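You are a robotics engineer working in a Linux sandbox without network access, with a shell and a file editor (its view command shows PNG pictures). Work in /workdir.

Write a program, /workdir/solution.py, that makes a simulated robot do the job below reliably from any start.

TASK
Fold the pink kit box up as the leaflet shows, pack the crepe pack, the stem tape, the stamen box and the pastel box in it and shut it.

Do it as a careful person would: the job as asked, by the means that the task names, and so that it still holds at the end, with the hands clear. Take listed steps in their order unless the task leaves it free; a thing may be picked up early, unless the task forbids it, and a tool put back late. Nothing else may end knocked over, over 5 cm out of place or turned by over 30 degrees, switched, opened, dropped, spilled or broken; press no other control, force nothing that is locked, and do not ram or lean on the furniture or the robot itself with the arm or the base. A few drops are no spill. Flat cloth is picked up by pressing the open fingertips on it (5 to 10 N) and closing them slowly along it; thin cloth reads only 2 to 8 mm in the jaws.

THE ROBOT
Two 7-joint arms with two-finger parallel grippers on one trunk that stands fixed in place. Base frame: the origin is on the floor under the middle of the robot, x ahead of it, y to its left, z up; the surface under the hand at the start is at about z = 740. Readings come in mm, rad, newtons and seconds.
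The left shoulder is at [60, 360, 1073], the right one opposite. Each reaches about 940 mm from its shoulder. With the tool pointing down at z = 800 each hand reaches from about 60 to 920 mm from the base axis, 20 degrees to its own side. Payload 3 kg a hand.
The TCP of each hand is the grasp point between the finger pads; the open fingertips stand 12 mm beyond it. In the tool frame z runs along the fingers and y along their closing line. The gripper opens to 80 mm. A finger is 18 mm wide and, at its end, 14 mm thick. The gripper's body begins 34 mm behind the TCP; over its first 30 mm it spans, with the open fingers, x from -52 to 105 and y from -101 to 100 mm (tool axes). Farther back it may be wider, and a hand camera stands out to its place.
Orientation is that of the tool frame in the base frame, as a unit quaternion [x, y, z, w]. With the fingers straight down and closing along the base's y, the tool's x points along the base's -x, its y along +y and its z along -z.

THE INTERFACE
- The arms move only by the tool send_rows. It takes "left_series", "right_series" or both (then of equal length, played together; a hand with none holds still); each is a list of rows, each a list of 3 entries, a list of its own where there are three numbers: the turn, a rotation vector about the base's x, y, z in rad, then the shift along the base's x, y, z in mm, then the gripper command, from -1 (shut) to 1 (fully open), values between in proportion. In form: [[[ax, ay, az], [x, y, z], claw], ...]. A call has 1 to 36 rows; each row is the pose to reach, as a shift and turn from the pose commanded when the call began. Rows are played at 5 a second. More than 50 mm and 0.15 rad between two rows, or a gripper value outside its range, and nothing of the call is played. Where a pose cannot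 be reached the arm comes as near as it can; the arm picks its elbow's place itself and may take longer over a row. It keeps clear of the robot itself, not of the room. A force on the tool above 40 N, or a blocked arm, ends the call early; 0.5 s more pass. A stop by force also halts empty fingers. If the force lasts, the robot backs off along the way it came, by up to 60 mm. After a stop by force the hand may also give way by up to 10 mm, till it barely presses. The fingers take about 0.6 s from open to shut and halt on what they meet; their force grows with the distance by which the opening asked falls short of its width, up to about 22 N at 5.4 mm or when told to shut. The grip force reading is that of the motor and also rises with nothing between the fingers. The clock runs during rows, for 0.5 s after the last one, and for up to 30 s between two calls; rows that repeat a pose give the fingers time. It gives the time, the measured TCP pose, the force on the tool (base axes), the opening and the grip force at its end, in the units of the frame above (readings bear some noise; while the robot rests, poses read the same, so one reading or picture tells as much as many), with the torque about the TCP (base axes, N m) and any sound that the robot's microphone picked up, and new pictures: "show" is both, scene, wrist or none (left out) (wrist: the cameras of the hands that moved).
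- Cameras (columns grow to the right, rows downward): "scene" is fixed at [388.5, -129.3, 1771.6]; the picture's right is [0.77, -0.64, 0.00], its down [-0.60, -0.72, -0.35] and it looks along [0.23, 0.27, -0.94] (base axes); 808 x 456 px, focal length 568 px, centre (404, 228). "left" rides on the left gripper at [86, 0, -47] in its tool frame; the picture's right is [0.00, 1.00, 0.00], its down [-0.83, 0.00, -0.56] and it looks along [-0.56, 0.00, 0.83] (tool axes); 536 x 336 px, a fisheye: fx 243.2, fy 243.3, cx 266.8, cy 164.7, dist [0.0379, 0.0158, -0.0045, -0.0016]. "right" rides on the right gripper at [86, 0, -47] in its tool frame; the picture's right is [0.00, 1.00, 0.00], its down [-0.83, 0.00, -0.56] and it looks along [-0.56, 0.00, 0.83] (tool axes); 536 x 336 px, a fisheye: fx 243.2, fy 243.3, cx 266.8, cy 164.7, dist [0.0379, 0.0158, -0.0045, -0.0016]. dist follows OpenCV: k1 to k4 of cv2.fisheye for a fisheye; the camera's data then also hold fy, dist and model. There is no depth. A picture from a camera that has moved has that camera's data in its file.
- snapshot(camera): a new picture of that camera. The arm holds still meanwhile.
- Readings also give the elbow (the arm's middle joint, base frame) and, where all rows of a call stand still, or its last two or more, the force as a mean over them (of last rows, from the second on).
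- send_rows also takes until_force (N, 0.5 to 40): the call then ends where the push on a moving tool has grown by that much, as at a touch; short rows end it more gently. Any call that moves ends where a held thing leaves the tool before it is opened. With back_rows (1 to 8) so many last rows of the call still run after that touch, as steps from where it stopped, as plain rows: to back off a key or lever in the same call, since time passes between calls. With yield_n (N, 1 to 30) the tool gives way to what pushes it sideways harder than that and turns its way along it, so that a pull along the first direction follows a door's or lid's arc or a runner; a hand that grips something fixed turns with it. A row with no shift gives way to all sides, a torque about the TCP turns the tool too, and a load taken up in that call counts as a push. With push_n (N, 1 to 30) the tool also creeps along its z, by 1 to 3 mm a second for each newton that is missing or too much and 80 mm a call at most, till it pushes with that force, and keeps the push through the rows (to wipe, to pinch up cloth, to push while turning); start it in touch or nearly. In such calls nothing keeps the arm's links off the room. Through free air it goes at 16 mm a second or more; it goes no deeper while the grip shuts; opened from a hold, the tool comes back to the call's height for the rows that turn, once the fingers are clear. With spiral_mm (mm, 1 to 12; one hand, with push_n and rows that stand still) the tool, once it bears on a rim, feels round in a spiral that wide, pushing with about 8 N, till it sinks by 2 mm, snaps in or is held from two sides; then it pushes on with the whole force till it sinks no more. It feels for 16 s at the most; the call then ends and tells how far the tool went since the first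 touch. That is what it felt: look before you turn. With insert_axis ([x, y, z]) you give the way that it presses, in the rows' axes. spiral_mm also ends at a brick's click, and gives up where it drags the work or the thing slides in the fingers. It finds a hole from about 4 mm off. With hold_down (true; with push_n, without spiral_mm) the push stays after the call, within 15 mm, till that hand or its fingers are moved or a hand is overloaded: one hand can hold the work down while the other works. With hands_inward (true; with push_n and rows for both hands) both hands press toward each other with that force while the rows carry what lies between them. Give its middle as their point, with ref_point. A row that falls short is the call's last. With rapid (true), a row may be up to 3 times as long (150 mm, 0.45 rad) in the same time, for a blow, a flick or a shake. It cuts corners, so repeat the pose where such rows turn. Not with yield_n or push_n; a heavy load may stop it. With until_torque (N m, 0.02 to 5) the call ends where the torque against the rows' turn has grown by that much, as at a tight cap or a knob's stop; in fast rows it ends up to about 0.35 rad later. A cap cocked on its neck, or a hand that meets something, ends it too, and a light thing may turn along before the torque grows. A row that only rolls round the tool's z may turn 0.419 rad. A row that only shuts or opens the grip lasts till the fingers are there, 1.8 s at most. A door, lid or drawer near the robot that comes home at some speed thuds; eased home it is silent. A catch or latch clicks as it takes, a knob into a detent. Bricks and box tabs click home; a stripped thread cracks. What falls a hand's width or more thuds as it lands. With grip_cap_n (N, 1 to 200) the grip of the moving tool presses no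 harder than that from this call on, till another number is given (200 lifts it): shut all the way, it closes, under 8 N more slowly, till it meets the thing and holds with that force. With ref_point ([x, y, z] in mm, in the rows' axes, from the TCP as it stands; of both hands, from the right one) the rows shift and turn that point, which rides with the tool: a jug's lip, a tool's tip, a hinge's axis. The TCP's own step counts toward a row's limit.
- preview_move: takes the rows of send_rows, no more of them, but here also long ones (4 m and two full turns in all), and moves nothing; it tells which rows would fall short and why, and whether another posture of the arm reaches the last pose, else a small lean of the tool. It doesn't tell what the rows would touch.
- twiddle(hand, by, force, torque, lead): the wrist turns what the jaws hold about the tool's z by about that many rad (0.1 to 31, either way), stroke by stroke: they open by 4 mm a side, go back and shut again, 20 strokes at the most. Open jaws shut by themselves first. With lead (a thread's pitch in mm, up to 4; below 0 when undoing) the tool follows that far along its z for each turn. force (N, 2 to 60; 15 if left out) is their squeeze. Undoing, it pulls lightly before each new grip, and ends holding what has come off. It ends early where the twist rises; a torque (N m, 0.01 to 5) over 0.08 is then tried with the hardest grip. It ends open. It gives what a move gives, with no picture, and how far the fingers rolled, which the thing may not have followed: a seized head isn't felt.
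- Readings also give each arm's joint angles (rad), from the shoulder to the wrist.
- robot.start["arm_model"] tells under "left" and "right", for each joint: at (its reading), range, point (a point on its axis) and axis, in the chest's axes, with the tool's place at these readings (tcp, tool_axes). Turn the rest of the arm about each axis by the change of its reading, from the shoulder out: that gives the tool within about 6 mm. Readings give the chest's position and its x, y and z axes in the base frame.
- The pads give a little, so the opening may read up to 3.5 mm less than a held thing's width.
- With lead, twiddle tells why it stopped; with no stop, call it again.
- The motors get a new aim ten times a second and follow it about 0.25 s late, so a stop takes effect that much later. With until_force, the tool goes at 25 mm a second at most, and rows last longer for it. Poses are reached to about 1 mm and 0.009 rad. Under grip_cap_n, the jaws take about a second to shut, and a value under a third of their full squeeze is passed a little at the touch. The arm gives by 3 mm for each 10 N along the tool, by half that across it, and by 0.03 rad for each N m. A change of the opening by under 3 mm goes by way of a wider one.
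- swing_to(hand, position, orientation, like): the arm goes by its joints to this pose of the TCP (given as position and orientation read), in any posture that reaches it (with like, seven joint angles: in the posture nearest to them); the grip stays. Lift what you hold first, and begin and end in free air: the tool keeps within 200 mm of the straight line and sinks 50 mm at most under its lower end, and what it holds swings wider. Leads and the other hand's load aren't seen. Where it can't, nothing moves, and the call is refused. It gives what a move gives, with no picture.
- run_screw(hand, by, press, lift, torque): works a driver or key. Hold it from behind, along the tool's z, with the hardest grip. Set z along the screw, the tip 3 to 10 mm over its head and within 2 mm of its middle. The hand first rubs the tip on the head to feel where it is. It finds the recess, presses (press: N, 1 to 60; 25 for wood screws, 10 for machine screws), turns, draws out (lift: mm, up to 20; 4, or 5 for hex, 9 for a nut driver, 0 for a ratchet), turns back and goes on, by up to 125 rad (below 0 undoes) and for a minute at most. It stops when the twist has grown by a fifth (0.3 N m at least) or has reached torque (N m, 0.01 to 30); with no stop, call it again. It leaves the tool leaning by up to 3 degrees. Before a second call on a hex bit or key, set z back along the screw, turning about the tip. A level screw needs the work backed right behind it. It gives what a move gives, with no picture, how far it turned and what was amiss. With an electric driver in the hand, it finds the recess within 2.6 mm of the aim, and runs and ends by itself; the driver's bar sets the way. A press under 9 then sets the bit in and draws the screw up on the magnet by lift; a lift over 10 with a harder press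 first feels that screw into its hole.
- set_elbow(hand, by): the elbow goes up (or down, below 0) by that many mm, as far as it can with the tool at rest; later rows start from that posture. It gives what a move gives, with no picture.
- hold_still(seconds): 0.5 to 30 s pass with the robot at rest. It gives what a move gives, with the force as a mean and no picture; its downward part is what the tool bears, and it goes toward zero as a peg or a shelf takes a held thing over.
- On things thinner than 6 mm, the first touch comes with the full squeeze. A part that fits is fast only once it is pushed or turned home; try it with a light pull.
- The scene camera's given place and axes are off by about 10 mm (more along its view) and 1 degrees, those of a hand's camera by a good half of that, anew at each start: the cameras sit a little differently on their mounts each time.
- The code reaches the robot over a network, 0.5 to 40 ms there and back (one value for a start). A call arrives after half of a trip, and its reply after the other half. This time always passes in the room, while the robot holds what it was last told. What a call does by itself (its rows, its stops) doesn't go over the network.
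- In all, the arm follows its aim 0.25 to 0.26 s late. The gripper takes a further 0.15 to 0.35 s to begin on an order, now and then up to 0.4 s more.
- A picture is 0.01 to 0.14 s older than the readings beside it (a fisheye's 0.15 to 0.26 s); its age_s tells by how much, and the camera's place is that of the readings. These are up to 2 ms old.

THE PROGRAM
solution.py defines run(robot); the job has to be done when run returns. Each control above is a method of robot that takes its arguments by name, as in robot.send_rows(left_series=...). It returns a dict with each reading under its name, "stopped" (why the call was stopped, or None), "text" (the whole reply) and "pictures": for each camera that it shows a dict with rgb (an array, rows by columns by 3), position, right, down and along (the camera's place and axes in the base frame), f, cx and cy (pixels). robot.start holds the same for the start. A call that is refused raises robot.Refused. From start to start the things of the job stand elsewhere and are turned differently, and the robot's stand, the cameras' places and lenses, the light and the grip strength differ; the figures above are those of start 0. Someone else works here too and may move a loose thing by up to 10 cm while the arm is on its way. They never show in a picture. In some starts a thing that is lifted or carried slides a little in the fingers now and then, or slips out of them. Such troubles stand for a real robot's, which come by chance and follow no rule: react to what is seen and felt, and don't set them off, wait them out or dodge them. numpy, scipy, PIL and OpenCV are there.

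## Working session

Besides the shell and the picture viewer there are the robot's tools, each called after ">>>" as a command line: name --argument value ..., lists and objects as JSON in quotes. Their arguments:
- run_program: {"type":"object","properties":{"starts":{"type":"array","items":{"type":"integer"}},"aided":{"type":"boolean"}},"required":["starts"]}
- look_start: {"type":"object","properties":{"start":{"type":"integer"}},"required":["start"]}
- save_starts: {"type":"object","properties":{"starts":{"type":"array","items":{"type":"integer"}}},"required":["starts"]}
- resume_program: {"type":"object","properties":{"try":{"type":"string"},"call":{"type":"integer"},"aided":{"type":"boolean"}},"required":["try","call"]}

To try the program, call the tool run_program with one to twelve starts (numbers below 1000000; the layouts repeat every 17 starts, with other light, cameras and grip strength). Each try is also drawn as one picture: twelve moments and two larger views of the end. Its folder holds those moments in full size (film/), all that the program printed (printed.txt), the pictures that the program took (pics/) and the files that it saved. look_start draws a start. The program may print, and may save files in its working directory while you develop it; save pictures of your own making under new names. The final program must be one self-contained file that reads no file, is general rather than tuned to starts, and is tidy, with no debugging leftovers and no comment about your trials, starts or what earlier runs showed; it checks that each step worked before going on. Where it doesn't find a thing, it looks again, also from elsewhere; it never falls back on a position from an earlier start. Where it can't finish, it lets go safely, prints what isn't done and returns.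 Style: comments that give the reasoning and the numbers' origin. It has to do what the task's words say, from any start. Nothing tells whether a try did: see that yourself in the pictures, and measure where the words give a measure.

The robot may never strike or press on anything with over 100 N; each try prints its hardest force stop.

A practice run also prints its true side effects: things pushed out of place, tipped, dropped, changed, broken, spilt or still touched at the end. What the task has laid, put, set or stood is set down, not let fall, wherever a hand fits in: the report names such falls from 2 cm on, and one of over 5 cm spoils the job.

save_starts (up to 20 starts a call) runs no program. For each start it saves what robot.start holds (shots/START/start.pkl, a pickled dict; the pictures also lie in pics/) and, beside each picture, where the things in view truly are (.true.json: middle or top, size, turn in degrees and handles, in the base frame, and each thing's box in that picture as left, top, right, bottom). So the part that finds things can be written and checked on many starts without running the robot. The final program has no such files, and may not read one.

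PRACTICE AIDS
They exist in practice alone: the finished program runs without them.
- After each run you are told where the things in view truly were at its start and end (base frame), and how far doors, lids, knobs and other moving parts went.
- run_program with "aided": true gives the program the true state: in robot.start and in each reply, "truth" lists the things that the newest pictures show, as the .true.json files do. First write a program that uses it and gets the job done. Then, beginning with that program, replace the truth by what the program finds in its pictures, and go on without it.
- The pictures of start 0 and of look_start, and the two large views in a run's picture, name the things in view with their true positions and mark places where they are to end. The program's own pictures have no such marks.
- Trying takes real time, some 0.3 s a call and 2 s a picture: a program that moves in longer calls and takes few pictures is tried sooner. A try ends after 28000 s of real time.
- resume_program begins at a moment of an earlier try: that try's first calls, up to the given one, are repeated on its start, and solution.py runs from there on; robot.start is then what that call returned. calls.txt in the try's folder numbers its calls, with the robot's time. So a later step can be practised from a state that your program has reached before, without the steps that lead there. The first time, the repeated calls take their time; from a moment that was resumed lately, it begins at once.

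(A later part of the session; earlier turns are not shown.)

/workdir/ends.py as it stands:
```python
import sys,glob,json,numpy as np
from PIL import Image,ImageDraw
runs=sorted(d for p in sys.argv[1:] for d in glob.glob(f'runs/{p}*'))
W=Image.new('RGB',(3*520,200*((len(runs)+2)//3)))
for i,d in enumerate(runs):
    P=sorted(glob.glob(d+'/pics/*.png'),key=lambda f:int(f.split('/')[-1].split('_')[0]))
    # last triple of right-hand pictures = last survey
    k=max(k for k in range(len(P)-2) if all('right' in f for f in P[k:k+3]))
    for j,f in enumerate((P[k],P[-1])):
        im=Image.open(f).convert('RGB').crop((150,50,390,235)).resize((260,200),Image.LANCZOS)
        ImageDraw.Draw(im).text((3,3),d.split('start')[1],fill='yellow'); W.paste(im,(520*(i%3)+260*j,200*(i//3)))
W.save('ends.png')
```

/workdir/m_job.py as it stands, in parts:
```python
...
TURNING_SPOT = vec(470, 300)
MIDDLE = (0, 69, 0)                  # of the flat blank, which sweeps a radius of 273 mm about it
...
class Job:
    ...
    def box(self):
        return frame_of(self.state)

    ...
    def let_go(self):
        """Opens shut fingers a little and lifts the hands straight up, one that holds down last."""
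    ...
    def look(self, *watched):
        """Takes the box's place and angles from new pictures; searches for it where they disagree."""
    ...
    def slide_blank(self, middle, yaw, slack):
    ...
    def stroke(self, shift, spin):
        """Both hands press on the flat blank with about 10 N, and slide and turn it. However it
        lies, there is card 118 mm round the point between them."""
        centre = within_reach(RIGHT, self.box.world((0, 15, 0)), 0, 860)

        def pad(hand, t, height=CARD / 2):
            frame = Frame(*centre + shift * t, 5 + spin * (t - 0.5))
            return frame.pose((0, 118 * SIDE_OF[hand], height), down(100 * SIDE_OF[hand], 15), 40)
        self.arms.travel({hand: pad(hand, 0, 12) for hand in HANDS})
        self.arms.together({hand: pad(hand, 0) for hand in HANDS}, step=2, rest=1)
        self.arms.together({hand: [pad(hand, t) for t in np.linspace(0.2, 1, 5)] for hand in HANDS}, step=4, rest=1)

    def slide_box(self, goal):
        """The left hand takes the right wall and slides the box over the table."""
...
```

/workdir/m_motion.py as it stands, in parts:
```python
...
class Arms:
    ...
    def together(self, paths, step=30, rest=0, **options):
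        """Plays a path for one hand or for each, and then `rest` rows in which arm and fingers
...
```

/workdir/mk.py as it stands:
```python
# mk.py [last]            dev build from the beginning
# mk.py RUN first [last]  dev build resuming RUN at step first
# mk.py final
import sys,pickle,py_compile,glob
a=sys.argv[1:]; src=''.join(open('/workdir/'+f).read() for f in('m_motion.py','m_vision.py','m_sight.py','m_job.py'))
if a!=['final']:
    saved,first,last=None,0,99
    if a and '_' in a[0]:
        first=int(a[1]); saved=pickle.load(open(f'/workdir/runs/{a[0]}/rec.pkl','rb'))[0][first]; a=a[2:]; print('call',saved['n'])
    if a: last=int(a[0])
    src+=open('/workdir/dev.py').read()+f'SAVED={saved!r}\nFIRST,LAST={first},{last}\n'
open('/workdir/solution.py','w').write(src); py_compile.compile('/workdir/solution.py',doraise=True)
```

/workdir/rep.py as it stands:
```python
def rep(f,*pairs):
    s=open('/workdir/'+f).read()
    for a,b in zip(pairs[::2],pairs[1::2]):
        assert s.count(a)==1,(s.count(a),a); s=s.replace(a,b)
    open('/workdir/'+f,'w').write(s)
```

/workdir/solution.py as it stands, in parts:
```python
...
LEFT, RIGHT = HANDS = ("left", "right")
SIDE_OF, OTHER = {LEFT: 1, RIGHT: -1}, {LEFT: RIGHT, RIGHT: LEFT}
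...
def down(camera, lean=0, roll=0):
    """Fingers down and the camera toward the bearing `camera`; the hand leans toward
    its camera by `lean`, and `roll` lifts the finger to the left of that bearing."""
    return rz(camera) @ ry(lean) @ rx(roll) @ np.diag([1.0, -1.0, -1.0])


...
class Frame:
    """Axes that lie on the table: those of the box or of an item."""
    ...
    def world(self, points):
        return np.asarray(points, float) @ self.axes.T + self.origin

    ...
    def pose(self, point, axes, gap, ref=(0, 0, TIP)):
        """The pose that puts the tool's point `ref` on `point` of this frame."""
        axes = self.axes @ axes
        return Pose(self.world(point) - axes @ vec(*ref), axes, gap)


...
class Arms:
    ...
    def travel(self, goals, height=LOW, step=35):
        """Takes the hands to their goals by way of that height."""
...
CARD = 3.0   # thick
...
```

```bash
cd /workdir; d=$(ls -d runs/* | tail -1); echo $d; grep -E '^##|set_down|pick|^!!' $d/log.txt | cut -c1-130; grep '^I' $d/log.txt | tail -3; python ends.py $(basename $d)
```

```text
runs/051_start27
## 13 pack the crepe pack 428 t=868
   443 pick:1044 R [-76.8,-331.9,8.0] F [-0.1,0.3,-0.1] g66.0 470 167 742 10 0 | f=80 fw=90 iw=95 lbe=87 lfe=90 ls=89 lw=93 rbe=87
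   444 pick:1046 R [-76.8,-331.9,7.9] F [0.0,-0.1,-0.1] g41.1 470 167 742 10 0 | 
   446 set_down:1057 R [7.8,45.7,11.0] F [-0.2,1.0,1.0] g41.1 470 167 741 10 0 | stopped in row 18 (right hand): the force on the 
## 14 pack the stem tape 460 t=922
   464 pick:1044 R [135.1,-201.0,8.2] F [1.0,-0.7,0.6] g72.0 470 167 741 10 0 | 
   465 pick:1046 R [135.0,-201.1,7.7] F [-0.0,0.0,0.0] g46.9 470 167 741 10 0 | 
   467 set_down:1057 R [-52.6,-8.9,10.4] F [-0.5,0.1,-0.8] g46.9 470 167 741 10 0 | stopped in row 18 (right hand): the force on t
## 15 pack the stamen box 481 t=961
   485 pick:1044 R [159.9,-387.7,7.8] F [0.4,-0.5,-0.3] g59.6 470 167 741 10 0 | 
   486 pick:1046 R [160.1,-387.7,8.2] F [0.1,0.0,-0.1] g34.4 470 167 741 10 0 | 
   488 set_down:1057 R [48.7,-17.2,11.1] F [-0.4,0.1,0.8] g34.4 470 167 741 10 0 | stopped in row 18 (right hand): the force on th
## 16 pack the pastel box 502 t=1000
   506 pick:1044 R [291.6,-341.4,7.4] F [0.4,-0.1,0.8] g80.0 470 167 741 10 0 | 
   507 pick:1046 R [291.5,-341.4,7.6] F [-0.1,-0.1,0.0] g69.0 470 167 741 10 0 | 
   509 set_down:1057 R [42.0,-300.5,7.5] F [-0.3,-0.0,-0.3] g69.0 470 167 741 10 0 | stopped in row 8 (right hand): the force on t
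   527 pick:1044 R [62.5,-304.2,8.7] F [-0.1,0.0,0.0] g55.8 470 167 741 10 0 | 
   528 pick:1046 R [62.5,-304.3,8.6] F [0.1,-0.0,0.1] g31.2 470 167 741 10 0 | 
   530 set_down:1057 R [-4.2,-48.1,11.4] F [-0.0,-0.2,-0.3] g31.2 470 168 741 10 0 | stopped in row 18 (right hand): the force on 
## 17 shut the lid 544 t=1073
## DONE 584 t=1187
I 523 pastel box 3 [563.1,-120.1,0.0] d [-0.9,-0.1,0.0] 748.0
I 526 pastel box 1 [562.8,-119.8,0.0] d [-1.2,0.2,0.0] 748.0
I 544 pastel box 3 [468.1,142.4,-78.0] d [-1.9,1.4,1.0] 751.0
```

View /workdir/ends.png

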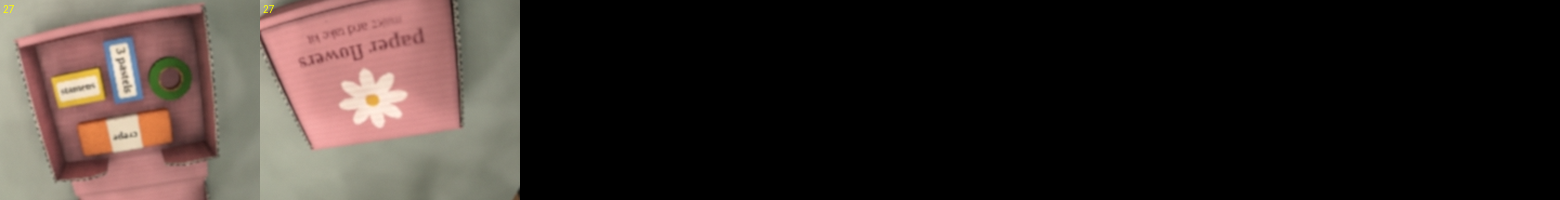

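```bash
cd /workdir; grep -h -A1 '^!! [0-9]* stroke' runs/04*/log.txt | cut -c1-330 | head -12; grep -h stroke runs/048_start27/log.txt | cut -c1-130 | head -12
python - <<'E'
from rep import rep
rep('m_job.py','''        self.arms.together({hand: [pad(hand, t) for t in np.linspace(0.2, 1, 5)] for hand in HANDS}, step=4, rest=1)
''','''        self.arms.together({hand: [pad(hand, t) for t in np.linspace(0.2, 1, 5)] for hand in HANDS},
                           step=4, rest=1, until_force=18)   # more than friction gives: something has caught
''')
E
python mk.py 2
```

```text
!! 44 stroke:732 L [60.7,130.7,5.5] F [-0.1,0.6,1.1] g40.0 R [-52.9,-75.4,5.6] F [0.4,0.3,1.8] g39.8 519 219 742 34 0 | stopped in row 5 (right hand): the force on the to
!! ['stopped in row 5 (right hand): the force on the tool passed its limit at 40 N (the readings are from after the stop); the commande'] [-0.1,0.4,0.1,2.5,1.0,0.2,-2.2] [0.3,0.9,0.5,1.9,-0.5,0.3,-0.5]
--
!! 53 stroke:732 L [76.8,147.5,5.7] F [0.9,0.2,2.1] g40.0 R [-11.3,-72.1,5.6] F [-0.0,0.9,2.0] g39.6 528 255 741 53 0 | stopped in row 13 (right hand): the force on the t
!! ['stopped in row 13 (right hand): the force on the tool passed its limit at 40 N (the readings are from after the stop); the command'] [-0.2,0.4,0.2,2.5,1.0,0.2,-2.2] [0.2,1.0,0.6,1.6,-0.6,0.5,-0.6]
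--
!! 62 stroke:732 L [73.6,130.0,5.7] F [0.0,0.0,0.2] g40.1 R [-10.0,-92.6,5.4] F [1.1,1.2,2.2] g39.9 527 263 741 59 0 | stopped in row 15 (right hand): the force on the t
!! ['stopped in row 15 (right hand): the force on the tool passed its limit at 40 N (the readings are from after the stop); the command'] [-0.7,0.5,0.5,2.6,0.4,0.0,-1.6] [0.2,1.1,0.7,1.5,-0.7,0.7,-0.6]
--
!! 71 stroke:732 L [118.1,83.0,5.5] F [1.3,0.3,0.4] g39.8 R [-72.3,-56.1,5.6] F [-0.5,-1.0,2.8] g40.1 538 283 741 75 0 | stopped in row 10 (right hand): the force on the t
!! ['stopped in row 10 (right hand): the force on the tool passed its limit at 40 N (the readings are from after the stop); the command'] [-0.7,0.5,0.5,2.5,0.1,0.2,-1.6] [0.2,1.1,0.7,1.6,-0.8,0.6,-0.3]
--
   49 stroke:817 L [19.7,130.7,5.2] F [-5.0,-0.3,10.4] g39.9 R [-19.0,-101.0,5.4] F [0.2,1.1,5.8] g40.0 544 242 741 15 0 | 
   50 stroke:818 L [-52.0,138.8,5.3] F [3.3,0.7,9.6] g39.4 R [-92.2,-93.6,5.3] F [2.8,-1.6,7.1] g39.6 486 235 742 15 0 | 
   61 stroke:817 L [59.3,117.2,5.1] F [-3.3,-0.3,9.9] g40.0 R [-59.3,-87.1,5.3] F [-3.2,-1.6,10.4] g40.0 486 235 741 15 0 | 
   62 stroke:818 L [22.8,129.6,5.2] F [1.4,2.1,10.6] g39.7 R [60.3,-103.9,5.2] F [-5.6,-1.1,12.4] g39.8 523 245 741 44 0 | 
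   73 stroke:817 L [100.9,75.6,5.3] F [-4.2,1.7,13.1] g40.2 R [-101.2,-46.5,5.5] F [-0.3,0.1,8.1] g40.4 523 245 741 44 0 | 
!! 74 stroke:818 L [88.7,123.2,5.6] F [-0.3,-0.0,0.8] g40.1 R [-31.1,-80.7,5.4] F [0.1,1.1,1.9] g39.9 538 274 741 66 0 | stopped i
   85 stroke:817 L [116.0,34.3,5.3] F [-0.5,1.7,9.4] g39.8 R [-116.8,-4.1,5.6] F [-2.7,0.9,5.2] g40.2 538 274 741 67 0 | 
   86 stroke:818 L [112.5,106.0,5.4] F [1.1,-2.3,10.2] g39.6 R [-48.8,-67.7,5.2] F [-4.3,3.3,11.2] g39.8 549 313 741 97 0 | 
   97 stroke:817 L [117.6,12.8,5.3] F [-1.4,2.5,11.0] g40.3 R [-118.0,15.9,5.4] F [-1.3,2.3,7.2] g40.1 549 313 741 97 0 | 
   98 stroke:818 L [40.0,53.2,5.2] F [3.0,-0.1,10.3] g39.8 R [-195.2,71.1,5.4] F [1.9,-1.2,6.4] g39.9 519 238 741 94 0 | 
```

>>> run_program --starts '[27,105]' --aided true

```text
start 27: the program ran to its end; ended at 374 s after 279 calls; force stops 1, the hardest at 40 N; side effects: none; picture: runs/052_start27/film.png
truly, at the start (base frame, mm): pink kit box middle [544.0, 242.0, 741.0], turned 15.0 degrees; crepe pack middle [454.0, -173.0, 748.0], turned 82.0 degrees; pink kit box inside top [543.0, 244.0, 743.0], turned 15.0 degrees; stem tape middle [639.0, -7.0, 748.0], turned 92.0 degrees; stamen box middle [697.0, -186.0, 748.0], turned -143.0 degrees; pastel box middle [818.0, -116.0, 748.0], turned 144.0 degrees; pink kit box right side middle [657.0, 272.0, 741.0], turned to 0.0 degrees (shut 90.0, open 0.0); pink kit box back wall middle [516.0, 346.0, 741.0], turned to -0.0 degrees (shut 90.0, open 0.0); pink kit box right back ear middle [630.0, 375.0, 741.0], turned to 0.0 degrees (shut 90.0, open 0.0); pink kit box front wall middle [571.0, 138.0, 741.0], turned to -0.0 degrees (shut 90.0, open 0.0); pink kit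 box right front ear middle [684.0, 168.0, 741.0], turned to -0.0 degrees (shut 90.0, open 0.0); pink kit box left side middle [430.0, 212.0, 741.0], turned to 0.0 degrees (shut 90.0, open 0.0); pink kit box wall top middle [578.0, 110.0, 741.0], turned to -0.0 degrees (shut 90.0, open 0.0); pink kit box left back ear middle [403.0, 316.0, 741.0], turned to 0.0 degrees (shut 90.0, open 0.0); pink kit box lid middle [490.0, 444.0, 741.0], turned to 0.0 degrees (shut 90.0, open 0.0); pink kit box inner wall middle [586.0, 83.0, 741.0], turned to -0.0 degrees (shut 90.0, open 0.0)
truly, at the end (base frame, mm): pink kit box middle [519.0, 243.0, 742.0], turned 95.0 degrees; crepe pack middle [454.0, -173.0, 748.0], turned 82.0 degrees; pink kit box inside top [517.0, 243.0, 743.0], turned 95.0 degrees; stem tape middle [639.0, -7.0, 748.0], turned 92.0 degrees; stamen box middle [697.0, -186.0, 748.0], turned -143.0 degrees; pastel box middle [818.0, -116.0, 748.0], turned 144.0 degrees; pink kit box right back ear middle [402.0, 351.0, 742.0], turned to 0.3 degrees (shut 90.0, open 0.0); pink kit box right side middle [509.0, 360.0, 742.0], turned to -0.0 degrees (shut 90.0, open 0.0); pink kit box right lid wing middle [298.0, 331.0, 742.0], turned to 0.2 degrees (shut 90.0, open 0.0); pink kit box right front ear middle [616.0, 369.0, 742.0], turned to 0.1 degrees (shut 90.0, open 0.0); pink kit box left back ear middle [423.0, 117.0, 742.0], turned to 0.4 degrees (shut 90.0, open 0.0); pink kit box back wall middle [412.0, 234.0, 742.0], turned to -0.0 degrees (shut 90.0, open 0.0); pink kit box left side middle [529.0, 127.0, 742.0], turned to -0.0 degrees (shut 90.0, open 0.0); pink kit box left lid wing middle [317.0, 118.0, 742.0], turned to 0.2 degrees (shut 90.0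, open 0.0); pink kit box lid middle [311.0, 225.0, 741.0], turned to 0.0 degrees (shut 90.0, open 0.0); pink kit box front wall middle [626.0, 253.0, 742.0], turned to 0.1 degrees (shut 90.0, open 0.0)
truly, parts that move: pink kit box right side turns from 90 (shut) to 0 (open) degrees: 0 at the start, -0.1 to 0.1 on the way, -0 at the end; pink kit box back wall turns from 90 (shut) to 0 (open) degrees: -0 at the start, -0 to -0 on the way, -0 at the end; pink kit box right back ear turns from 90 (shut) to 0 (open) degrees: 0 at the start, 0 to 0.3 on the way, 0.3 at the end; pink kit box front wall turns from 90 (shut) to 0 (open) degrees: -0 at the start, -0 to 0.1 on the way, 0.1 at the end; pink kit box right front ear turns from 90 (shut) to 0 (open) degrees: -0 at the start, -0 to 0.1 on the way, 0.1 at the end; pink kit box left side turns from 90 (shut) to 0 (open) degrees: 0 at the start, 0 to 0 on the way, -0 at the end; pink kit box wall top turns from 90 (shut) to 0 (open) degrees: -0 at the start, -0 to 0.3 on the way, 0.2 at the end; pink kit box left back ear turns from 90 (shut) to 0 (open) degrees: 0 at the start, 0 to 0.4 on the way, 0.4 at the end
Looking again: an arm has met something.

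start 105: the program ran to its end; ended at 337 s after 255 calls; force stops 0; side effects: none; picture: runs/052_start105/film.png
truly, at the start (base frame, mm): pink kit box middle [687.0, 181.0, 741.0], turned 6.0 degrees; crepe pack middle [700.0, -131.0, 748.0], turned -78.0 degrees; pink kit box inside top [687.0, 183.0, 743.0], turned 6.0 degrees; stem tape middle [498.0, -167.0, 748.0], turned 178.0 degrees; stamen box middle [808.0, -77.0, 748.0], turned -85.0 degrees; pastel box middle [575.0, -84.0, 748.0], turned -96.0 degrees; pink kit box left side middle [571.0, 169.0, 741.0], turned to 0.0 degrees (shut 90.0, open 0.0); pink kit box left back ear middle [560.0, 275.0, 741.0], turned to 0.0 degrees (shut 90.0, open 0.0); pink kit box left front ear middle [583.0, 62.0, 741.0], turned to -0.0 degrees (shut 90.0, open 0.0); pink kit box left lid wing middle [558.0, 381.0, 741.0], turned to 0.0 degrees (shut 90.0, open 0.0); pink kit box back wall middle [676.0, 288.0, 741.0], turned to -0.0 degrees (shut 90.0, open 0.0); pink kit box front wall middle [699.0, 75.0, 741.0], turned to -0.0 degrees (shut 90.0, open 0.0); pink kit box lid middle [665.0, 389.0, 741.0], turned to 0.0 degrees (shut 90.0, open 0.0); pink kit box wall top middle [702.0, 46.0, 741.0], turned to -0.0 degrees (shut 90.0, open 0.0); pink kit box inner wall middle [705.0, 18.0, 741.0], turned to -0.0 degrees (shut 90.0, open 0.0); pink kit box right side middle [804.0, 194.0, 741.0], turned to 0.0 degrees (shut 90.0, open 0.0)
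truly, at the end (base frame, mm): pink kit box middle [533.0, 270.0, 742.0], turned 57.0 degrees; crepe pack middle [700.0, -131.0, 748.0], turned -78.0 degrees; pink kit box inside top [531.0, 271.0, 743.0], turned 57.0 degrees; stem tape middle [498.0, -167.0, 748.0], turned 178.0 degrees; stamen box middle [808.0, -77.0, 748.0], turned -85.0 degrees; pastel box middle [575.0, -84.0, 748.0], turned -96.0 degrees; pink kit box right lid wing middle [411.0, 474.0, 742.0], turned to 0.2 degrees (shut 90.0, open 0.0); pink kit box right back ear middle [506.0, 426.0, 742.0], turned to 0.0 degrees (shut 90.0, open 0.0); pink kit box lid middle [356.0, 383.0, 741.0], turned to 0.0 degrees (shut 90.0, open 0.0); pink kit box lid flap middle [274.0, 435.0, 741.0], turned to 0.0 degrees (shut 90.0, open 0.0); pink kit box back wall middle [442.0, 328.0, 742.0], turned to -0.0 degrees (shut 90.0, open 0.0); pink kit box right side middle [596.0, 369.0, 742.0], turned to 0.0 degrees (shut 90.0, open 0.0); pink kit box left lid wing middle [296.0, 295.0, 742.0], turned to 0.3 degrees (shut 90.0, open 0.0); pink kit box left front ear middle [560.0, 113.0, 742.0], turned to 0.1 degrees (shut 90.0, open 0.0); pink kit box left back ear middle [380.0, 229.0, 742.0], turned to 0.1 degrees (shut 90.0, open 0.0); pink kit box right front ear middle [686.0, 311.0, 742.0], turned to 0.1 degrees (shut 90.0, open 0.0)
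truly, parts that move: pink kit box left side turns from 90 (shut) to 0 (open) degrees: 0 at the start, 0 to 0 on the way, -0 at the end; pink kit box left back ear turns from 90 (shut) to 0 (open) degrees: 0 at the start, 0 to 0.1 on the way, 0.1 at the end; pink kit box left front ear turns from 90 (shut) to 0 (open) degrees: -0 at the start, -0 to 0.1 on the way, 0.1 at the end; pink kit box left lid wing turns from 90 (shut) to 0 (open) degrees: 0 at the start, 0 to 0.3 on the way, 0.3 at the end; pink kit box back wall turns from 90 (shut) to 0 (open) degrees: -0 at the start, -0.1 to -0 on the way, -0 at the end; pink kit box front wall turns from 90 (shut) to 0 (open) degrees: -0 at the start, -0 to -0 on the way, 0 at the end; pink kit box lid turns from 90 (shut) to 0 (open) degrees: 0 at the start, 0 to 0.1 on the way, 0 at the end; pink kit box wall top turns from 90 (shut) to 0 (open) degrees: -0 at the start, -0 to 0.2 on the way, 0.2 at the end
FAILED 1 the result is not seen
```

```bash
cd /workdir; grep -hE 'stroke|^!!|^##' runs/052*/log.txt | cut -c1-170
```

```text
## 0 find the blank and the items 0 t=0
## 1 make room for folding 41 t=60
   49 stroke:818 L [2.5,133.2,5.4] F [-2.5,-0.2,7.7] g40.0 R [-1.6,-103.2,5.6] F [-1.0,-0.6,6.3] g39.8 688 181 741 6 0 | 
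   50 stroke:819 L [-99.6,169.4,5.4] F [2.1,-2.2,8.7] g40.0 R [-104.0,-67.6,5.4] F [2.5,-2.7,7.9] g39.8 600 206 742 6 0 | 
   61 stroke:818 L [1.4,133.2,5.2] F [-2.6,-0.6,8.9] g40.1 R [-0.9,-102.9,5.5] F [-2.6,-1.3,7.5] g39.9 600 206 741 6 0 | 
   62 stroke:819 L [-102.3,165.2,5.3] F [2.6,-1.8,9.9] g39.7 R [-104.2,-71.3,5.3] F [2.7,-0.7,7.1] g39.9 511 228 741 5 0 | 
   73 stroke:818 L [0.3,132.8,5.3] F [-2.5,-0.4,10.2] g39.8 R [0.6,-102.8,5.4] F [-0.6,-0.7,6.4] g40.0 510 228 741 5 0 | 
   74 stroke:819 L [-41.9,140.4,5.2] F [3.0,0.4,9.8] g39.3 R [-42.4,-96.3,5.5] F [1.6,-0.6,6.3] g39.9 474 232 741 5 0 | 
   85 stroke:818 L [40.7,125.9,5.3] F [-2.7,-0.4,10.6] g40.0 R [-41.1,-96.0,5.5] F [-1.5,-1.8,7.9] g39.9 474 232 741 5 0 | 
   86 stroke:819 L [37.2,129.9,5.7] F [0.6,-0.8,-0.5] g40.0 R [-21.1,-99.6,5.4] F [-0.3,0.0,-0.1] g40.1 480 233 742 10 0 | stopped in row 8 (right hand): the force on the
   97 stroke:818 L [49.3,122.2,5.3] F [-3.6,-1.3,10.3] g39.9 R [-49.2,-92.4,5.5] F [-2.6,-1.5,7.5] g39.9 480 233 741 10 0 | 
   98 stroke:819 L [48.6,124.4,5.6] F [-0.2,0.1,2.0] g39.9 R [-42.4,-93.8,5.8] F [0.4,-0.1,0.8] g39.9 483 235 741 11 0 | stopped in row 4 (right hand): the force on the t
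   109 stroke:818 L [53.0,120.5,5.4] F [-1.4,0.5,10.4] g40.2 R [-53.1,-90.3,5.3] F [-1.8,-1.5,8.5] g39.8 483 235 741 11 0 | 
   110 stroke:819 L [52.6,122.0,5.6] F [0.5,0.5,1.0] g40.1 R [-49.3,-91.0,5.6] F [-0.5,-1.2,-0.1] g39.8 485 236 741 13 0 | stopped in row 3 (right hand): the force on the
   121 stroke:818 L [55.0,119.7,5.3] F [-3.5,-0.5,10.4] g40.0 R [-54.6,-89.5,5.6] F [-1.2,-1.9,7.4] g39.9 485 236 741 13 0 | 
   122 stroke:819 L [52.1,123.1,5.7] F [-0.7,0.3,0.2] g40.0 R [-43.3,-92.5,5.7] F [0.2,0.7,0.2] g39.9 489 237 741 16 0 | stopped in row 6 (right hand): the force on the t
   133 stroke:818 L [61.0,116.2,5.3] F [-3.0,-0.1,10.2] g39.5 R [-60.6,-86.2,5.5] F [-2.9,-1.6,7.8] g39.8 489 237 741 16 0 | 
   134 stroke:819 L [60.0,118.9,5.6] F [-0.1,0.2,1.7] g40.3 R [-53.8,-88.6,5.5] F [-0.6,-0.8,1.6] g39.7 492 239 742 18 0 | stopped in row 4 (right hand): the force on the
   145 stroke:818 L [64.1,113.7,5.4] F [-3.1,0.3,9.8] g40.1 R [-63.9,-84.4,5.3] F [-1.8,-1.0,8.1] g40.2 492 239 741 18 0 | 
   146 stroke:819 L [62.9,117.6,5.8] F [-0.1,0.4,0.5] g40.1 R [-53.5,-87.6,5.5] F [-0.4,-0.2,-0.1] g40.2 495 240 742 21 0 | stopped in row 5 (right hand): the force on th
   157 stroke:818 L [68.2,111.0,5.3] F [-1.9,0.7,10.1] g40.0 R [-68.8,-80.8,5.4] F [-2.5,-1.2,7.1] g40.0 495 240 741 21 0 | 
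   158 stroke:819 L [65.5,115.2,5.6] F [-0.9,0.8,1.8] g40.0 R [-56.5,-86.4,5.5] F [0.1,-0.3,1.3] g40.0 499 242 741 24 0 | stopped in row 5 (right hand): the force on the 
   169 stroke:818 L [73.1,107.0,5.4] F [-2.8,0.4,10.0] g39.9 R [-73.7,-77.3,5.6] F [-3.0,-2.5,7.2] g39.9 499 242 741 24 0 | 
   170 stroke:819 L [73.2,110.2,5.5] F [-1.0,0.3,0.6] g39.8 R [-66.7,-80.3,5.6] F [-0.9,-0.4,2.1] g39.9 502 244 741 26 0 | stopped in row 4 (right hand): the force on the
   181 stroke:818 L [76.7,104.8,5.3] F [-2.6,0.5,10.1] g40.0 R [-76.9,-75.2,5.5] F [-2.3,-0.9,8.0] g40.0 502 245 741 26 0 | 
   182 stroke:819 L [75.3,108.9,5.6] F [0.1,0.6,1.7] g40.0 R [-67.7,-79.6,5.3] F [-0.8,-0.5,1.5] g40.0 505 247 741 28 0 | stopped in row 5 (right hand): the force on the 
   193 stroke:818 L [80.9,100.9,5.2] F [-3.5,1.0,10.2] g40.5 R [-81.6,-70.7,5.5] F [-3.0,-1.6,8.8] g40.0 505 247 741 28 0 | 
   194 stroke:819 L [75.2,111.8,5.7] F [-0.2,0.5,0.6] g40.1 R [-57.5,-84.2,5.6] F [-0.4,-0.6,1.5] g40.0 514 251 742 36 0 | stopped in row 9 (right hand): the force on the
   205 stroke:818 L [91.9,89.3,5.5] F [-3.0,1.7,10.0] g39.9 R [-91.8,-59.6,5.5] F [-2.8,-0.2,7.7] g40.1 514 251 741 36 0 | 
   206 stroke:819 L [91.9,94.0,5.7] F [0.3,1.1,0.8] g39.9 R [-83.8,-64.3,5.6] F [-0.7,-0.3,1.1] g40.1 517 254 741 39 0 | stopped in row 5 (right hand): the force on the t
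   217 stroke:818 L [95.9,83.5,5.3] F [-0.7,-0.2,7.7] g40.1 R [-95.1,-54.4,5.4] F [-3.2,-0.3,7.7] g40.0 517 254 741 39 0 | 
   218 stroke:819 L [95.2,87.9,5.7] F [0.0,0.0,1.6] g40.1 R [-88.5,-60.5,5.5] F [-0.8,0.6,2.1] g40.0 519 256 741 42 0 | stopped in row 4 (right hand): the force on the to
   229 stroke:818 L [98.7,79.4,5.2] F [-3.2,0.6,10.1] g40.1 R [-98.8,-49.9,5.3] F [-2.9,-0.4,7.3] g39.9 519 256 741 42 0 | 
   230 stroke:819 L [94.7,92.4,5.6] F [0.5,0.4,-0.3] g39.9 R [-81.5,-64.7,5.5] F [0.5,-0.8,1.1] g39.9 526 262 741 49 0 | stopped in row 8 (right hand): the force on the t
   241 stroke:818 L [106.2,66.7,5.2] F [-1.6,1.2,10.4] g40.3 R [-106.2,-36.6,5.6] F [-4.4,-0.9,8.5] g40.1 526 262 741 49 0 | 
   242 stroke:819 L [103.4,81.8,5.6] F [-1.7,0.1,2.1] g40.3 R [-88.7,-55.2,5.6] F [-1.1,0.2,1.1] g40.1 533 270 741 57 0 | stopped in row 10 (right hand): the force on the
## FAILED 1 the result is not seen
## 0 find the blank and the items 0 t=0
## 1 make room for folding 41 t=60
   49 stroke:818 L [19.9,131.3,5.3] F [-2.6,0.1,9.6] g39.9 R [-19.2,-100.9,5.4] F [-3.3,-1.2,7.4] g39.6 544 242 741 15 0 | 
   50 stroke:819 L [-52.3,139.4,5.3] F [4.5,-0.3,8.9] g39.5 R [-92.1,-93.3,5.4] F [1.7,-0.6,6.8] g39.3 486 234 741 15 0 | 
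   61 stroke:818 L [59.0,116.6,5.3] F [-3.4,-2.5,10.0] g39.9 R [-58.9,-86.9,5.4] F [-3.1,-2.5,10.1] g40.2 485 234 741 15 0 | 
   62 stroke:819 L [59.1,118.6,5.9] F [-0.6,0.3,1.5] g40.0 R [-54.7,-88.1,5.7] F [-0.8,-0.4,2.1] g39.6 487 236 742 16 0 | stopped in row 3 (right hand): the force on the 
   73 stroke:818 L [60.7,115.4,5.3] F [-3.1,0.8,13.8] g39.7 R [-61.1,-86.0,5.6] F [-2.6,-0.8,9.4] g39.9 487 236 741 16 0 | 
!! 74 stroke:819 L [61.6,117.6,5.7] F [-0.1,0.4,0.9] g40.1 R [-55.1,-87.8,5.5] F [-0.0,0.2,-0.2] g39.9 490 237 742 18 0 | stopped in row 4 (right hand): the force on the 
!! ['he tool passed its limit at 40 N (the readings are from after the stop); the commanded pose is now the measured one'] [-0.3,0.5,0.2,2.5,0.6,0.3,-2.2] [0.8,0.7,0.1,2.
!! attempt: 74 an arm has met something
   85 stroke:818 L [63.3,114.3,5.3] F [-2.4,-0.8,9.8] g39.4 R [-63.8,-84.8,5.3] F [-1.5,-1.5,6.8] g40.0 490 237 741 18 0 | 
   86 stroke:819 L [58.1,122.6,5.5] F [0.1,-0.7,2.2] g39.9 R [-38.1,-93.7,5.6] F [-1.4,-0.2,2.8] g39.6 497 241 741 24 0 | stopped in row 10 (right hand): the force on the
   97 stroke:818 L [73.7,107.3,5.3] F [-3.1,0.6,10.8] g40.1 R [-72.8,-77.9,5.5] F [-3.2,-3.7,8.0] g40.2 497 241 741 24 0 | 
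   98 stroke:819 L [74.2,108.6,5.8] F [-0.5,0.2,2.4] g40.1 R [-70.2,-78.4,5.5] F [-0.1,-0.2,0.5] g40.2 499 242 741 24 0 | stopped in row 3 (right hand): the force on the 
   109 stroke:818 L [74.5,106.5,5.2] F [-3.1,-0.5,10.5] g40.0 R [-74.5,-76.2,5.4] F [-3.1,-1.5,7.2] g40.0 499 242 741 24 0 | 
   110 stroke:819 L [74.9,108.2,5.7] F [-0.1,-0.4,1.3] g40.0 R [-68.2,-78.6,5.6] F [-2.2,-1.9,1.4] g40.0 502 243 742 26 0 | stopped in row 4 (right hand): the force on th
   121 stroke:818 L [77.6,103.8,5.2] F [-2.5,1.3,10.4] g40.2 R [-77.6,-74.2,5.5] F [-4.0,-3.0,7.7] g39.8 502 244 741 26 0 | 
   122 stroke:819 L [77.9,105.1,5.6] F [-1.3,0.2,1.7] g40.2 R [-74.8,-75.3,5.5] F [-1.1,-0.8,0.7] g39.8 504 245 741 27 0 | stopped in row 3 (right hand): the force on the
   133 stroke:818 L [79.4,102.4,5.3] F [-4.1,1.1,9.2] g39.9 R [-78.6,-72.7,5.4] F [-1.5,-1.1,8.1] g39.8 504 245 741 27 0 | 
   134 stroke:819 L [73.3,112.7,5.7] F [-0.0,-0.1,0.5] g39.9 R [-57.1,-85.1,5.7] F [-0.9,0.6,2.3] g39.9 511 249 741 34 0 | stopped in row 9 (right hand): the force on the
   145 stroke:818 L [90.0,92.3,5.5] F [-3.2,0.3,10.4] g40.0 R [-88.6,-60.9,5.6] F [0.8,0.7,5.8] g39.9 512 250 741 34 0 | 
   146 stroke:819 L [90.3,93.5,5.6] F [0.8,0.1,1.6] g39.9 R [-87.2,-62.3,5.7] F [-0.3,0.8,1.7] g39.9 513 250 741 35 0 | stopped in row 3 (right hand): the force on the to
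   157 stroke:818 L [90.3,91.3,5.4] F [-1.8,3.1,7.6] g39.8 R [-90.7,-61.8,5.3] F [-2.9,-1.2,8.3] g40.2 513 250 741 35 0 | 
   158 stroke:819 L [90.8,95.3,5.7] F [0.3,0.2,0.2] g39.8 R [-80.1,-68.4,5.7] F [-1.5,-0.9,1.3] g40.2 518 253 741 39 0 | stopped in row 5 (right hand): the force on the t
   169 stroke:818 L [95.8,84.6,5.3] F [-2.9,0.8,9.7] g40.2 R [-95.1,-54.8,5.3] F [-2.6,-0.9,6.2] g40.0 518 254 741 39 0 | 
   170 stroke:819 L [93.1,92.9,5.5] F [-0.6,0.0,1.9] g40.3 R [-83.5,-64.5,5.6] F [-1.2,-0.5,1.7] g40.2 522 257 741 44 0 | stopped in row 7 (right hand): the force on the 
   181 stroke:818 L [100.6,76.4,5.3] F [-2.9,1.5,9.5] g39.9 R [-100.3,-47.1,5.4] F [-4.7,-2.4,10.4] g40.1 522 257 741 43 0 | 
   182 stroke:819 L [98.0,87.2,5.6] F [-0.8,-0.4,1.1] g39.9 R [-85.1,-60.4,5.5] F [-0.4,-0.2,1.5] g40.1 528 263 741 50 0 | stopped in row 8 (right hand): the force on the
   193 stroke:818 L [106.7,64.5,5.4] F [-2.2,2.2,9.8] g40.1 R [-107.2,-35.2,5.5] F [-2.6,-0.2,6.3] g40.0 528 263 741 50 0 | 
   194 stroke:819 L [96.8,99.7,5.6] F [0.3,1.3,0.3] g40.1 R [-67.3,-71.0,5.7] F [-1.2,0.0,2.0] g40.0 539 279 741 67 0 | stopped in row 18 (right hand): the force on the t
   205 stroke:818 L [116.1,33.7,5.2] F [-1.1,1.2,9.3] g40.2 R [-116.8,-3.8,5.4] F [-3.0,1.0,7.7] g39.8 539 279 741 67 0 | 
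   206 stroke:819 L [119.4,41.5,5.8] F [1.0,-0.4,0.8] g39.9 R [-111.1,-11.8,5.5] F [0.6,-0.3,1.0] g39.8 541 284 741 71 0 | stopped in row 5 (right hand): the force on the
   217 stroke:818 L [116.9,30.9,5.1] F [0.4,0.9,8.5] g39.9 R [-117.1,-1.2,5.4] F [-3.0,1.3,6.4] g40.1 541 284 741 71 0 | 
   218 stroke:819 L [111.2,93.1,5.5] F [2.1,-3.3,9.4] g39.6 R [-72.2,-56.3,5.5] F [-2.4,2.4,7.7] g40.1 545 311 741 96 0 | 
   229 stroke:818 L [117.5,15.1,5.2] F [-2.5,5.5,11.1] g39.8 R [-117.6,15.1,5.5] F [-0.3,-0.6,5.6] g39.9 545 311 741 96 0 | 
   230 stroke:819 L [87.7,28.9,5.5] F [0.2,0.7,0.2] g40.1 R [-150.2,33.4,5.7] F [-0.4,-0.5,0.3] g40.0 534 280 742 95 0 | stopped in row 13 (left hand): the force on the t
   241 stroke:818 L [118.3,14.3,5.4] F [0.4,-0.7,9.4] g40.1 R [-117.8,15.5,5.4] F [-4.1,2.6,7.1] g40.4 534 280 741 95 0 | 
   242 stroke:819 L [81.4,34.5,5.3] F [4.7,-1.7,9.5] g40.2 R [-154.6,37.3,5.5] F [0.8,-0.4,7.0] g40.4 520 244 741 95 0 | 
## DONE 275 t=366
```

```bash
cd /workdir; python - <<'E'
from rep import rep
rep('m_job.py','''        self.arms.together({hand: [pad(hand, t) for t in np.linspace(0.2, 1, 5)] for hand in HANDS},
                           step=4, rest=1, until_force=18)   # more than friction gives: something has caught
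''','''        self.arms.together({hand: [pad(hand, t) for t in np.linspace(0.2, 1, 5)] for hand in HANDS}, step=4, rest=1)
''')
E
python mk.py final; cp solution.py final_v2.py
cat > exp_stroke.py <<'E'

def experiment(s):
    s.look(); s.slide_blank(TURNING_SPOT,None,30); s.slide_blank(TURNING_SPOT,30,30)
    for name,(cr,lr,cl,ll) in VARIANTS.items():
        out=[]
        for sign in(1,-1,1,-1):
            spin=40*sign; shift=(TURNING_SPOT-s.box.world(MIDDLE)[:2])/.75+s.box.axes[:2,0]*54*np.radians(spin)
            centre=s.box.world((0,15,0))[:2]; y0=s.box.yaw; n=0
            def pad(hand,t,height=CARD/2):
                return Frame(*centre+shift*t,5+spin*(t-.5)).pose((0,118*SIDE_OF[hand],height),down(cl,ll) if hand==LEFT else down(cr,lr),40)
            try:
                s.arms.travel({h:pad(h,0,12) for h in HANDS})
                for t in(0,.25,.5,.75):
                    s.arms.together({h:pad(h,t) for h in HANDS},step=3,rest=1)
                    if s.arms.together({h:pad(h,t+.25) for h in HANDS},step=4,until_force=14): n+=1 if 'right hand' in s.arms.now['stopped'] else 10
            except Trouble as e: n=str(e)[:14]
            s.let_go(); s.look(); out.append((n,round(s.box.yaw-y0)))
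        print(name,(cr,lr,cl,ll),out)
Job.make_room=experiment
E
python mk.py 052_start27 1 2; cat exp_stroke.py >> solution.py; echo "VARIANTS=dict(A=(-100,15,100,15),B=(-100,0,100,28),C=(-100,6,100,24),D=(-50,15,100,20),E=(-30,18,110,24),F=(-100,28,100,15),G=(-50,28,120,20))" >> solution.py
```

```text
call 41
```

>>> resume_program --try "052_start27" --call 41 --aided true

```text
start 27: the program ran to its end; ended at 833 s after 549 calls; force stops 0; side effects: none; picture: runs/053_start27/film.png
truly, at the start (base frame, mm): pink kit box middle [544.0, 242.0, 741.0], turned 15.0 degrees; crepe pack middle [454.0, -173.0, 748.0], turned 82.0 degrees; pink kit box inside top [543.0, 244.0, 743.0], turned 15.0 degrees; stem tape middle [639.0, -7.0, 748.0], turned 92.0 degrees; stamen box middle [697.0, -186.0, 748.0], turned -143.0 degrees; pastel box middle [818.0, -116.0, 748.0], turned 144.0 degrees; pink kit box right side middle [657.0, 272.0, 741.0], turned to 0.0 degrees (shut 90.0, open 0.0); pink kit box back wall middle [516.0, 346.0, 741.0], turned to -0.0 degrees (shut 90.0, open 0.0); pink kit box right back ear middle [630.0, 375.0, 741.0], turned to 0.0 degrees (shut 90.0, open 0.0); pink kit box front wall middle [571.0, 138.0, 741.0], turned to -0.0 degrees (shut 90.0, open 0.0); pink kit box right front ear middle [684.0, 168.0, 741.0], turned to -0.0 degrees (shut 90.0, open 0.0); pink kit box left side middle [430.0, 212.0, 741.0], turned to 0.0 degrees (shut 90.0, open 0.0); pink kit box wall top middle [578.0, 110.0, 741.0], turned to -0.0 degrees (shut 90.0, open 0.0); pink kit box left back ear middle [403.0, 316.0, 741.0], turned to 0.0 degrees (shut 90.0, open 0.0); pink kit box lid middle [490.0, 444.0, 741.0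], turned to 0.0 degrees (shut 90.0, open 0.0); pink kit box inner wall middle [586.0, 83.0, 741.0], turned to -0.0 degrees (shut 90.0, open 0.0)
truly, at the end (base frame, mm): pink kit box middle [477.0, 220.0, 742.0], turned -1.0 degrees; crepe pack middle [454.0, -173.0, 748.0], turned 82.0 degrees; pink kit box inside top [477.0, 221.0, 743.0], turned -1.0 degrees; stem tape middle [639.0, -7.0, 748.0], turned 92.0 degrees; stamen box middle [697.0, -186.0, 748.0], turned -143.0 degrees; pastel box middle [818.0, -116.0, 748.0], turned 144.0 degrees; pink kit box lid flap middle [482.0, 526.0, 742.0], turned to 0.0 degrees (shut 90.0, open 0.0); pink kit box left lid wing middle [374.0, 434.0, 742.0], turned to 0.6 degrees (shut 90.0, open 0.0); pink kit box lid middle [481.0, 429.0, 741.0], turned to 0.0 degrees (shut 90.0, open 0.0); pink kit box right lid wing middle [587.0, 430.0, 742.0], turned to 0.3 degrees (shut 90.0, open 0.0); pink kit box back wall middle [479.0, 327.0, 742.0], turned to -0.0 degrees (shut 90.0, open 0.0); pink kit box left back ear middle [362.0, 328.0, 742.0], turned to 0.0 degrees (shut 90.0, open 0.0); pink kit box inner wall middle [475.0, 55.0, 742.0], turned to -0.0 degrees (shut 90.0, open 0.0); pink kit box wall top middle [475.0, 83.0, 742.0], turned to 0.5 degrees (shut 90.0, open 0.0); pink kit box right back ear middle [596.0, 324.0, 742.0], turned to 0.0 degrees (shut 90.0, open 0.0); pink kit box front wall middle [476.0, 112.0, 742.0], turned to 0.0 degrees (shut 90.0, open 0.0)
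truly, parts that move: pink kit box right side turns from 90 (shut) to 0 (open) degrees: 0 at the start, 0 to 0.1 on the way, 0.1 at the end; pink kit box back wall turns from 90 (shut) to 0 (open) degrees: -0 at the start, -0.1 to -0 on the way, -0 at the end; pink kit box right back ear turns from 90 (shut) to 0 (open) degrees: 0 at the start, 0 to 0.1 on the way, 0 at the end; pink kit box front wall turns from 90 (shut) to 0 (open) degrees: -0 at the start, -0.1 to 0.1 on the way, 0 at the end; pink kit box right front ear turns from 90 (shut) to 0 (open) degrees: -0 at the start, -0 to 0.1 on the way, 0 at the end; pink kit box left side turns from 90 (shut) to 0 (open) degrees: 0 at the start, 0 to 0.2 on the way, 0.1 at the end; pink kit box wall top turns from 90 (shut) to 0 (open) degrees: -0 at the start, -0 to 0.5 on the way, 0.5 at the end; pink kit box left back ear turns from 90 (shut) to 0 (open) degrees: 0 at the start, 0 to 0.1 on the way, 0 at the end
A (-100, 15, 100, 15) [(4, 21), (21, -23), (4, 21), (12, -24)]
B (-100, 0, 100, 28) [(31, 21), (21, -25), (12, 24), (20, -24)]
C (-100, 6, 100, 24) [(4, 28), (21, -25), (13, 24), (21, -21)]
D (-50, 15, 100, 20) [(4, 23), (21, -28), (4, 24), (21, -28)]
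E (-30, 18, 110, 24) [(4, 26), (1, -28), (4, 25), (2, -30)]
F (-100, 28, 100, 15) [(4, 23), (4, -24), (4, 24), (4, -23)]
G (-50, 28, 120, 20) [(4, 26), (2, -30), (4, 25), (2, -34)]
```

```bash
cd /workdir; python mk.py final; python lint.py; cmp solution.py final_v2.py && echo same; diff final_v1.py solution.py | grep -c '^[<>]'; grep -n "until_force=18\|truth\|VARIANTS" solution.py
```

```text
unused globals {'run'}
unused attrs set()
unknown attrs set()
same
24
```

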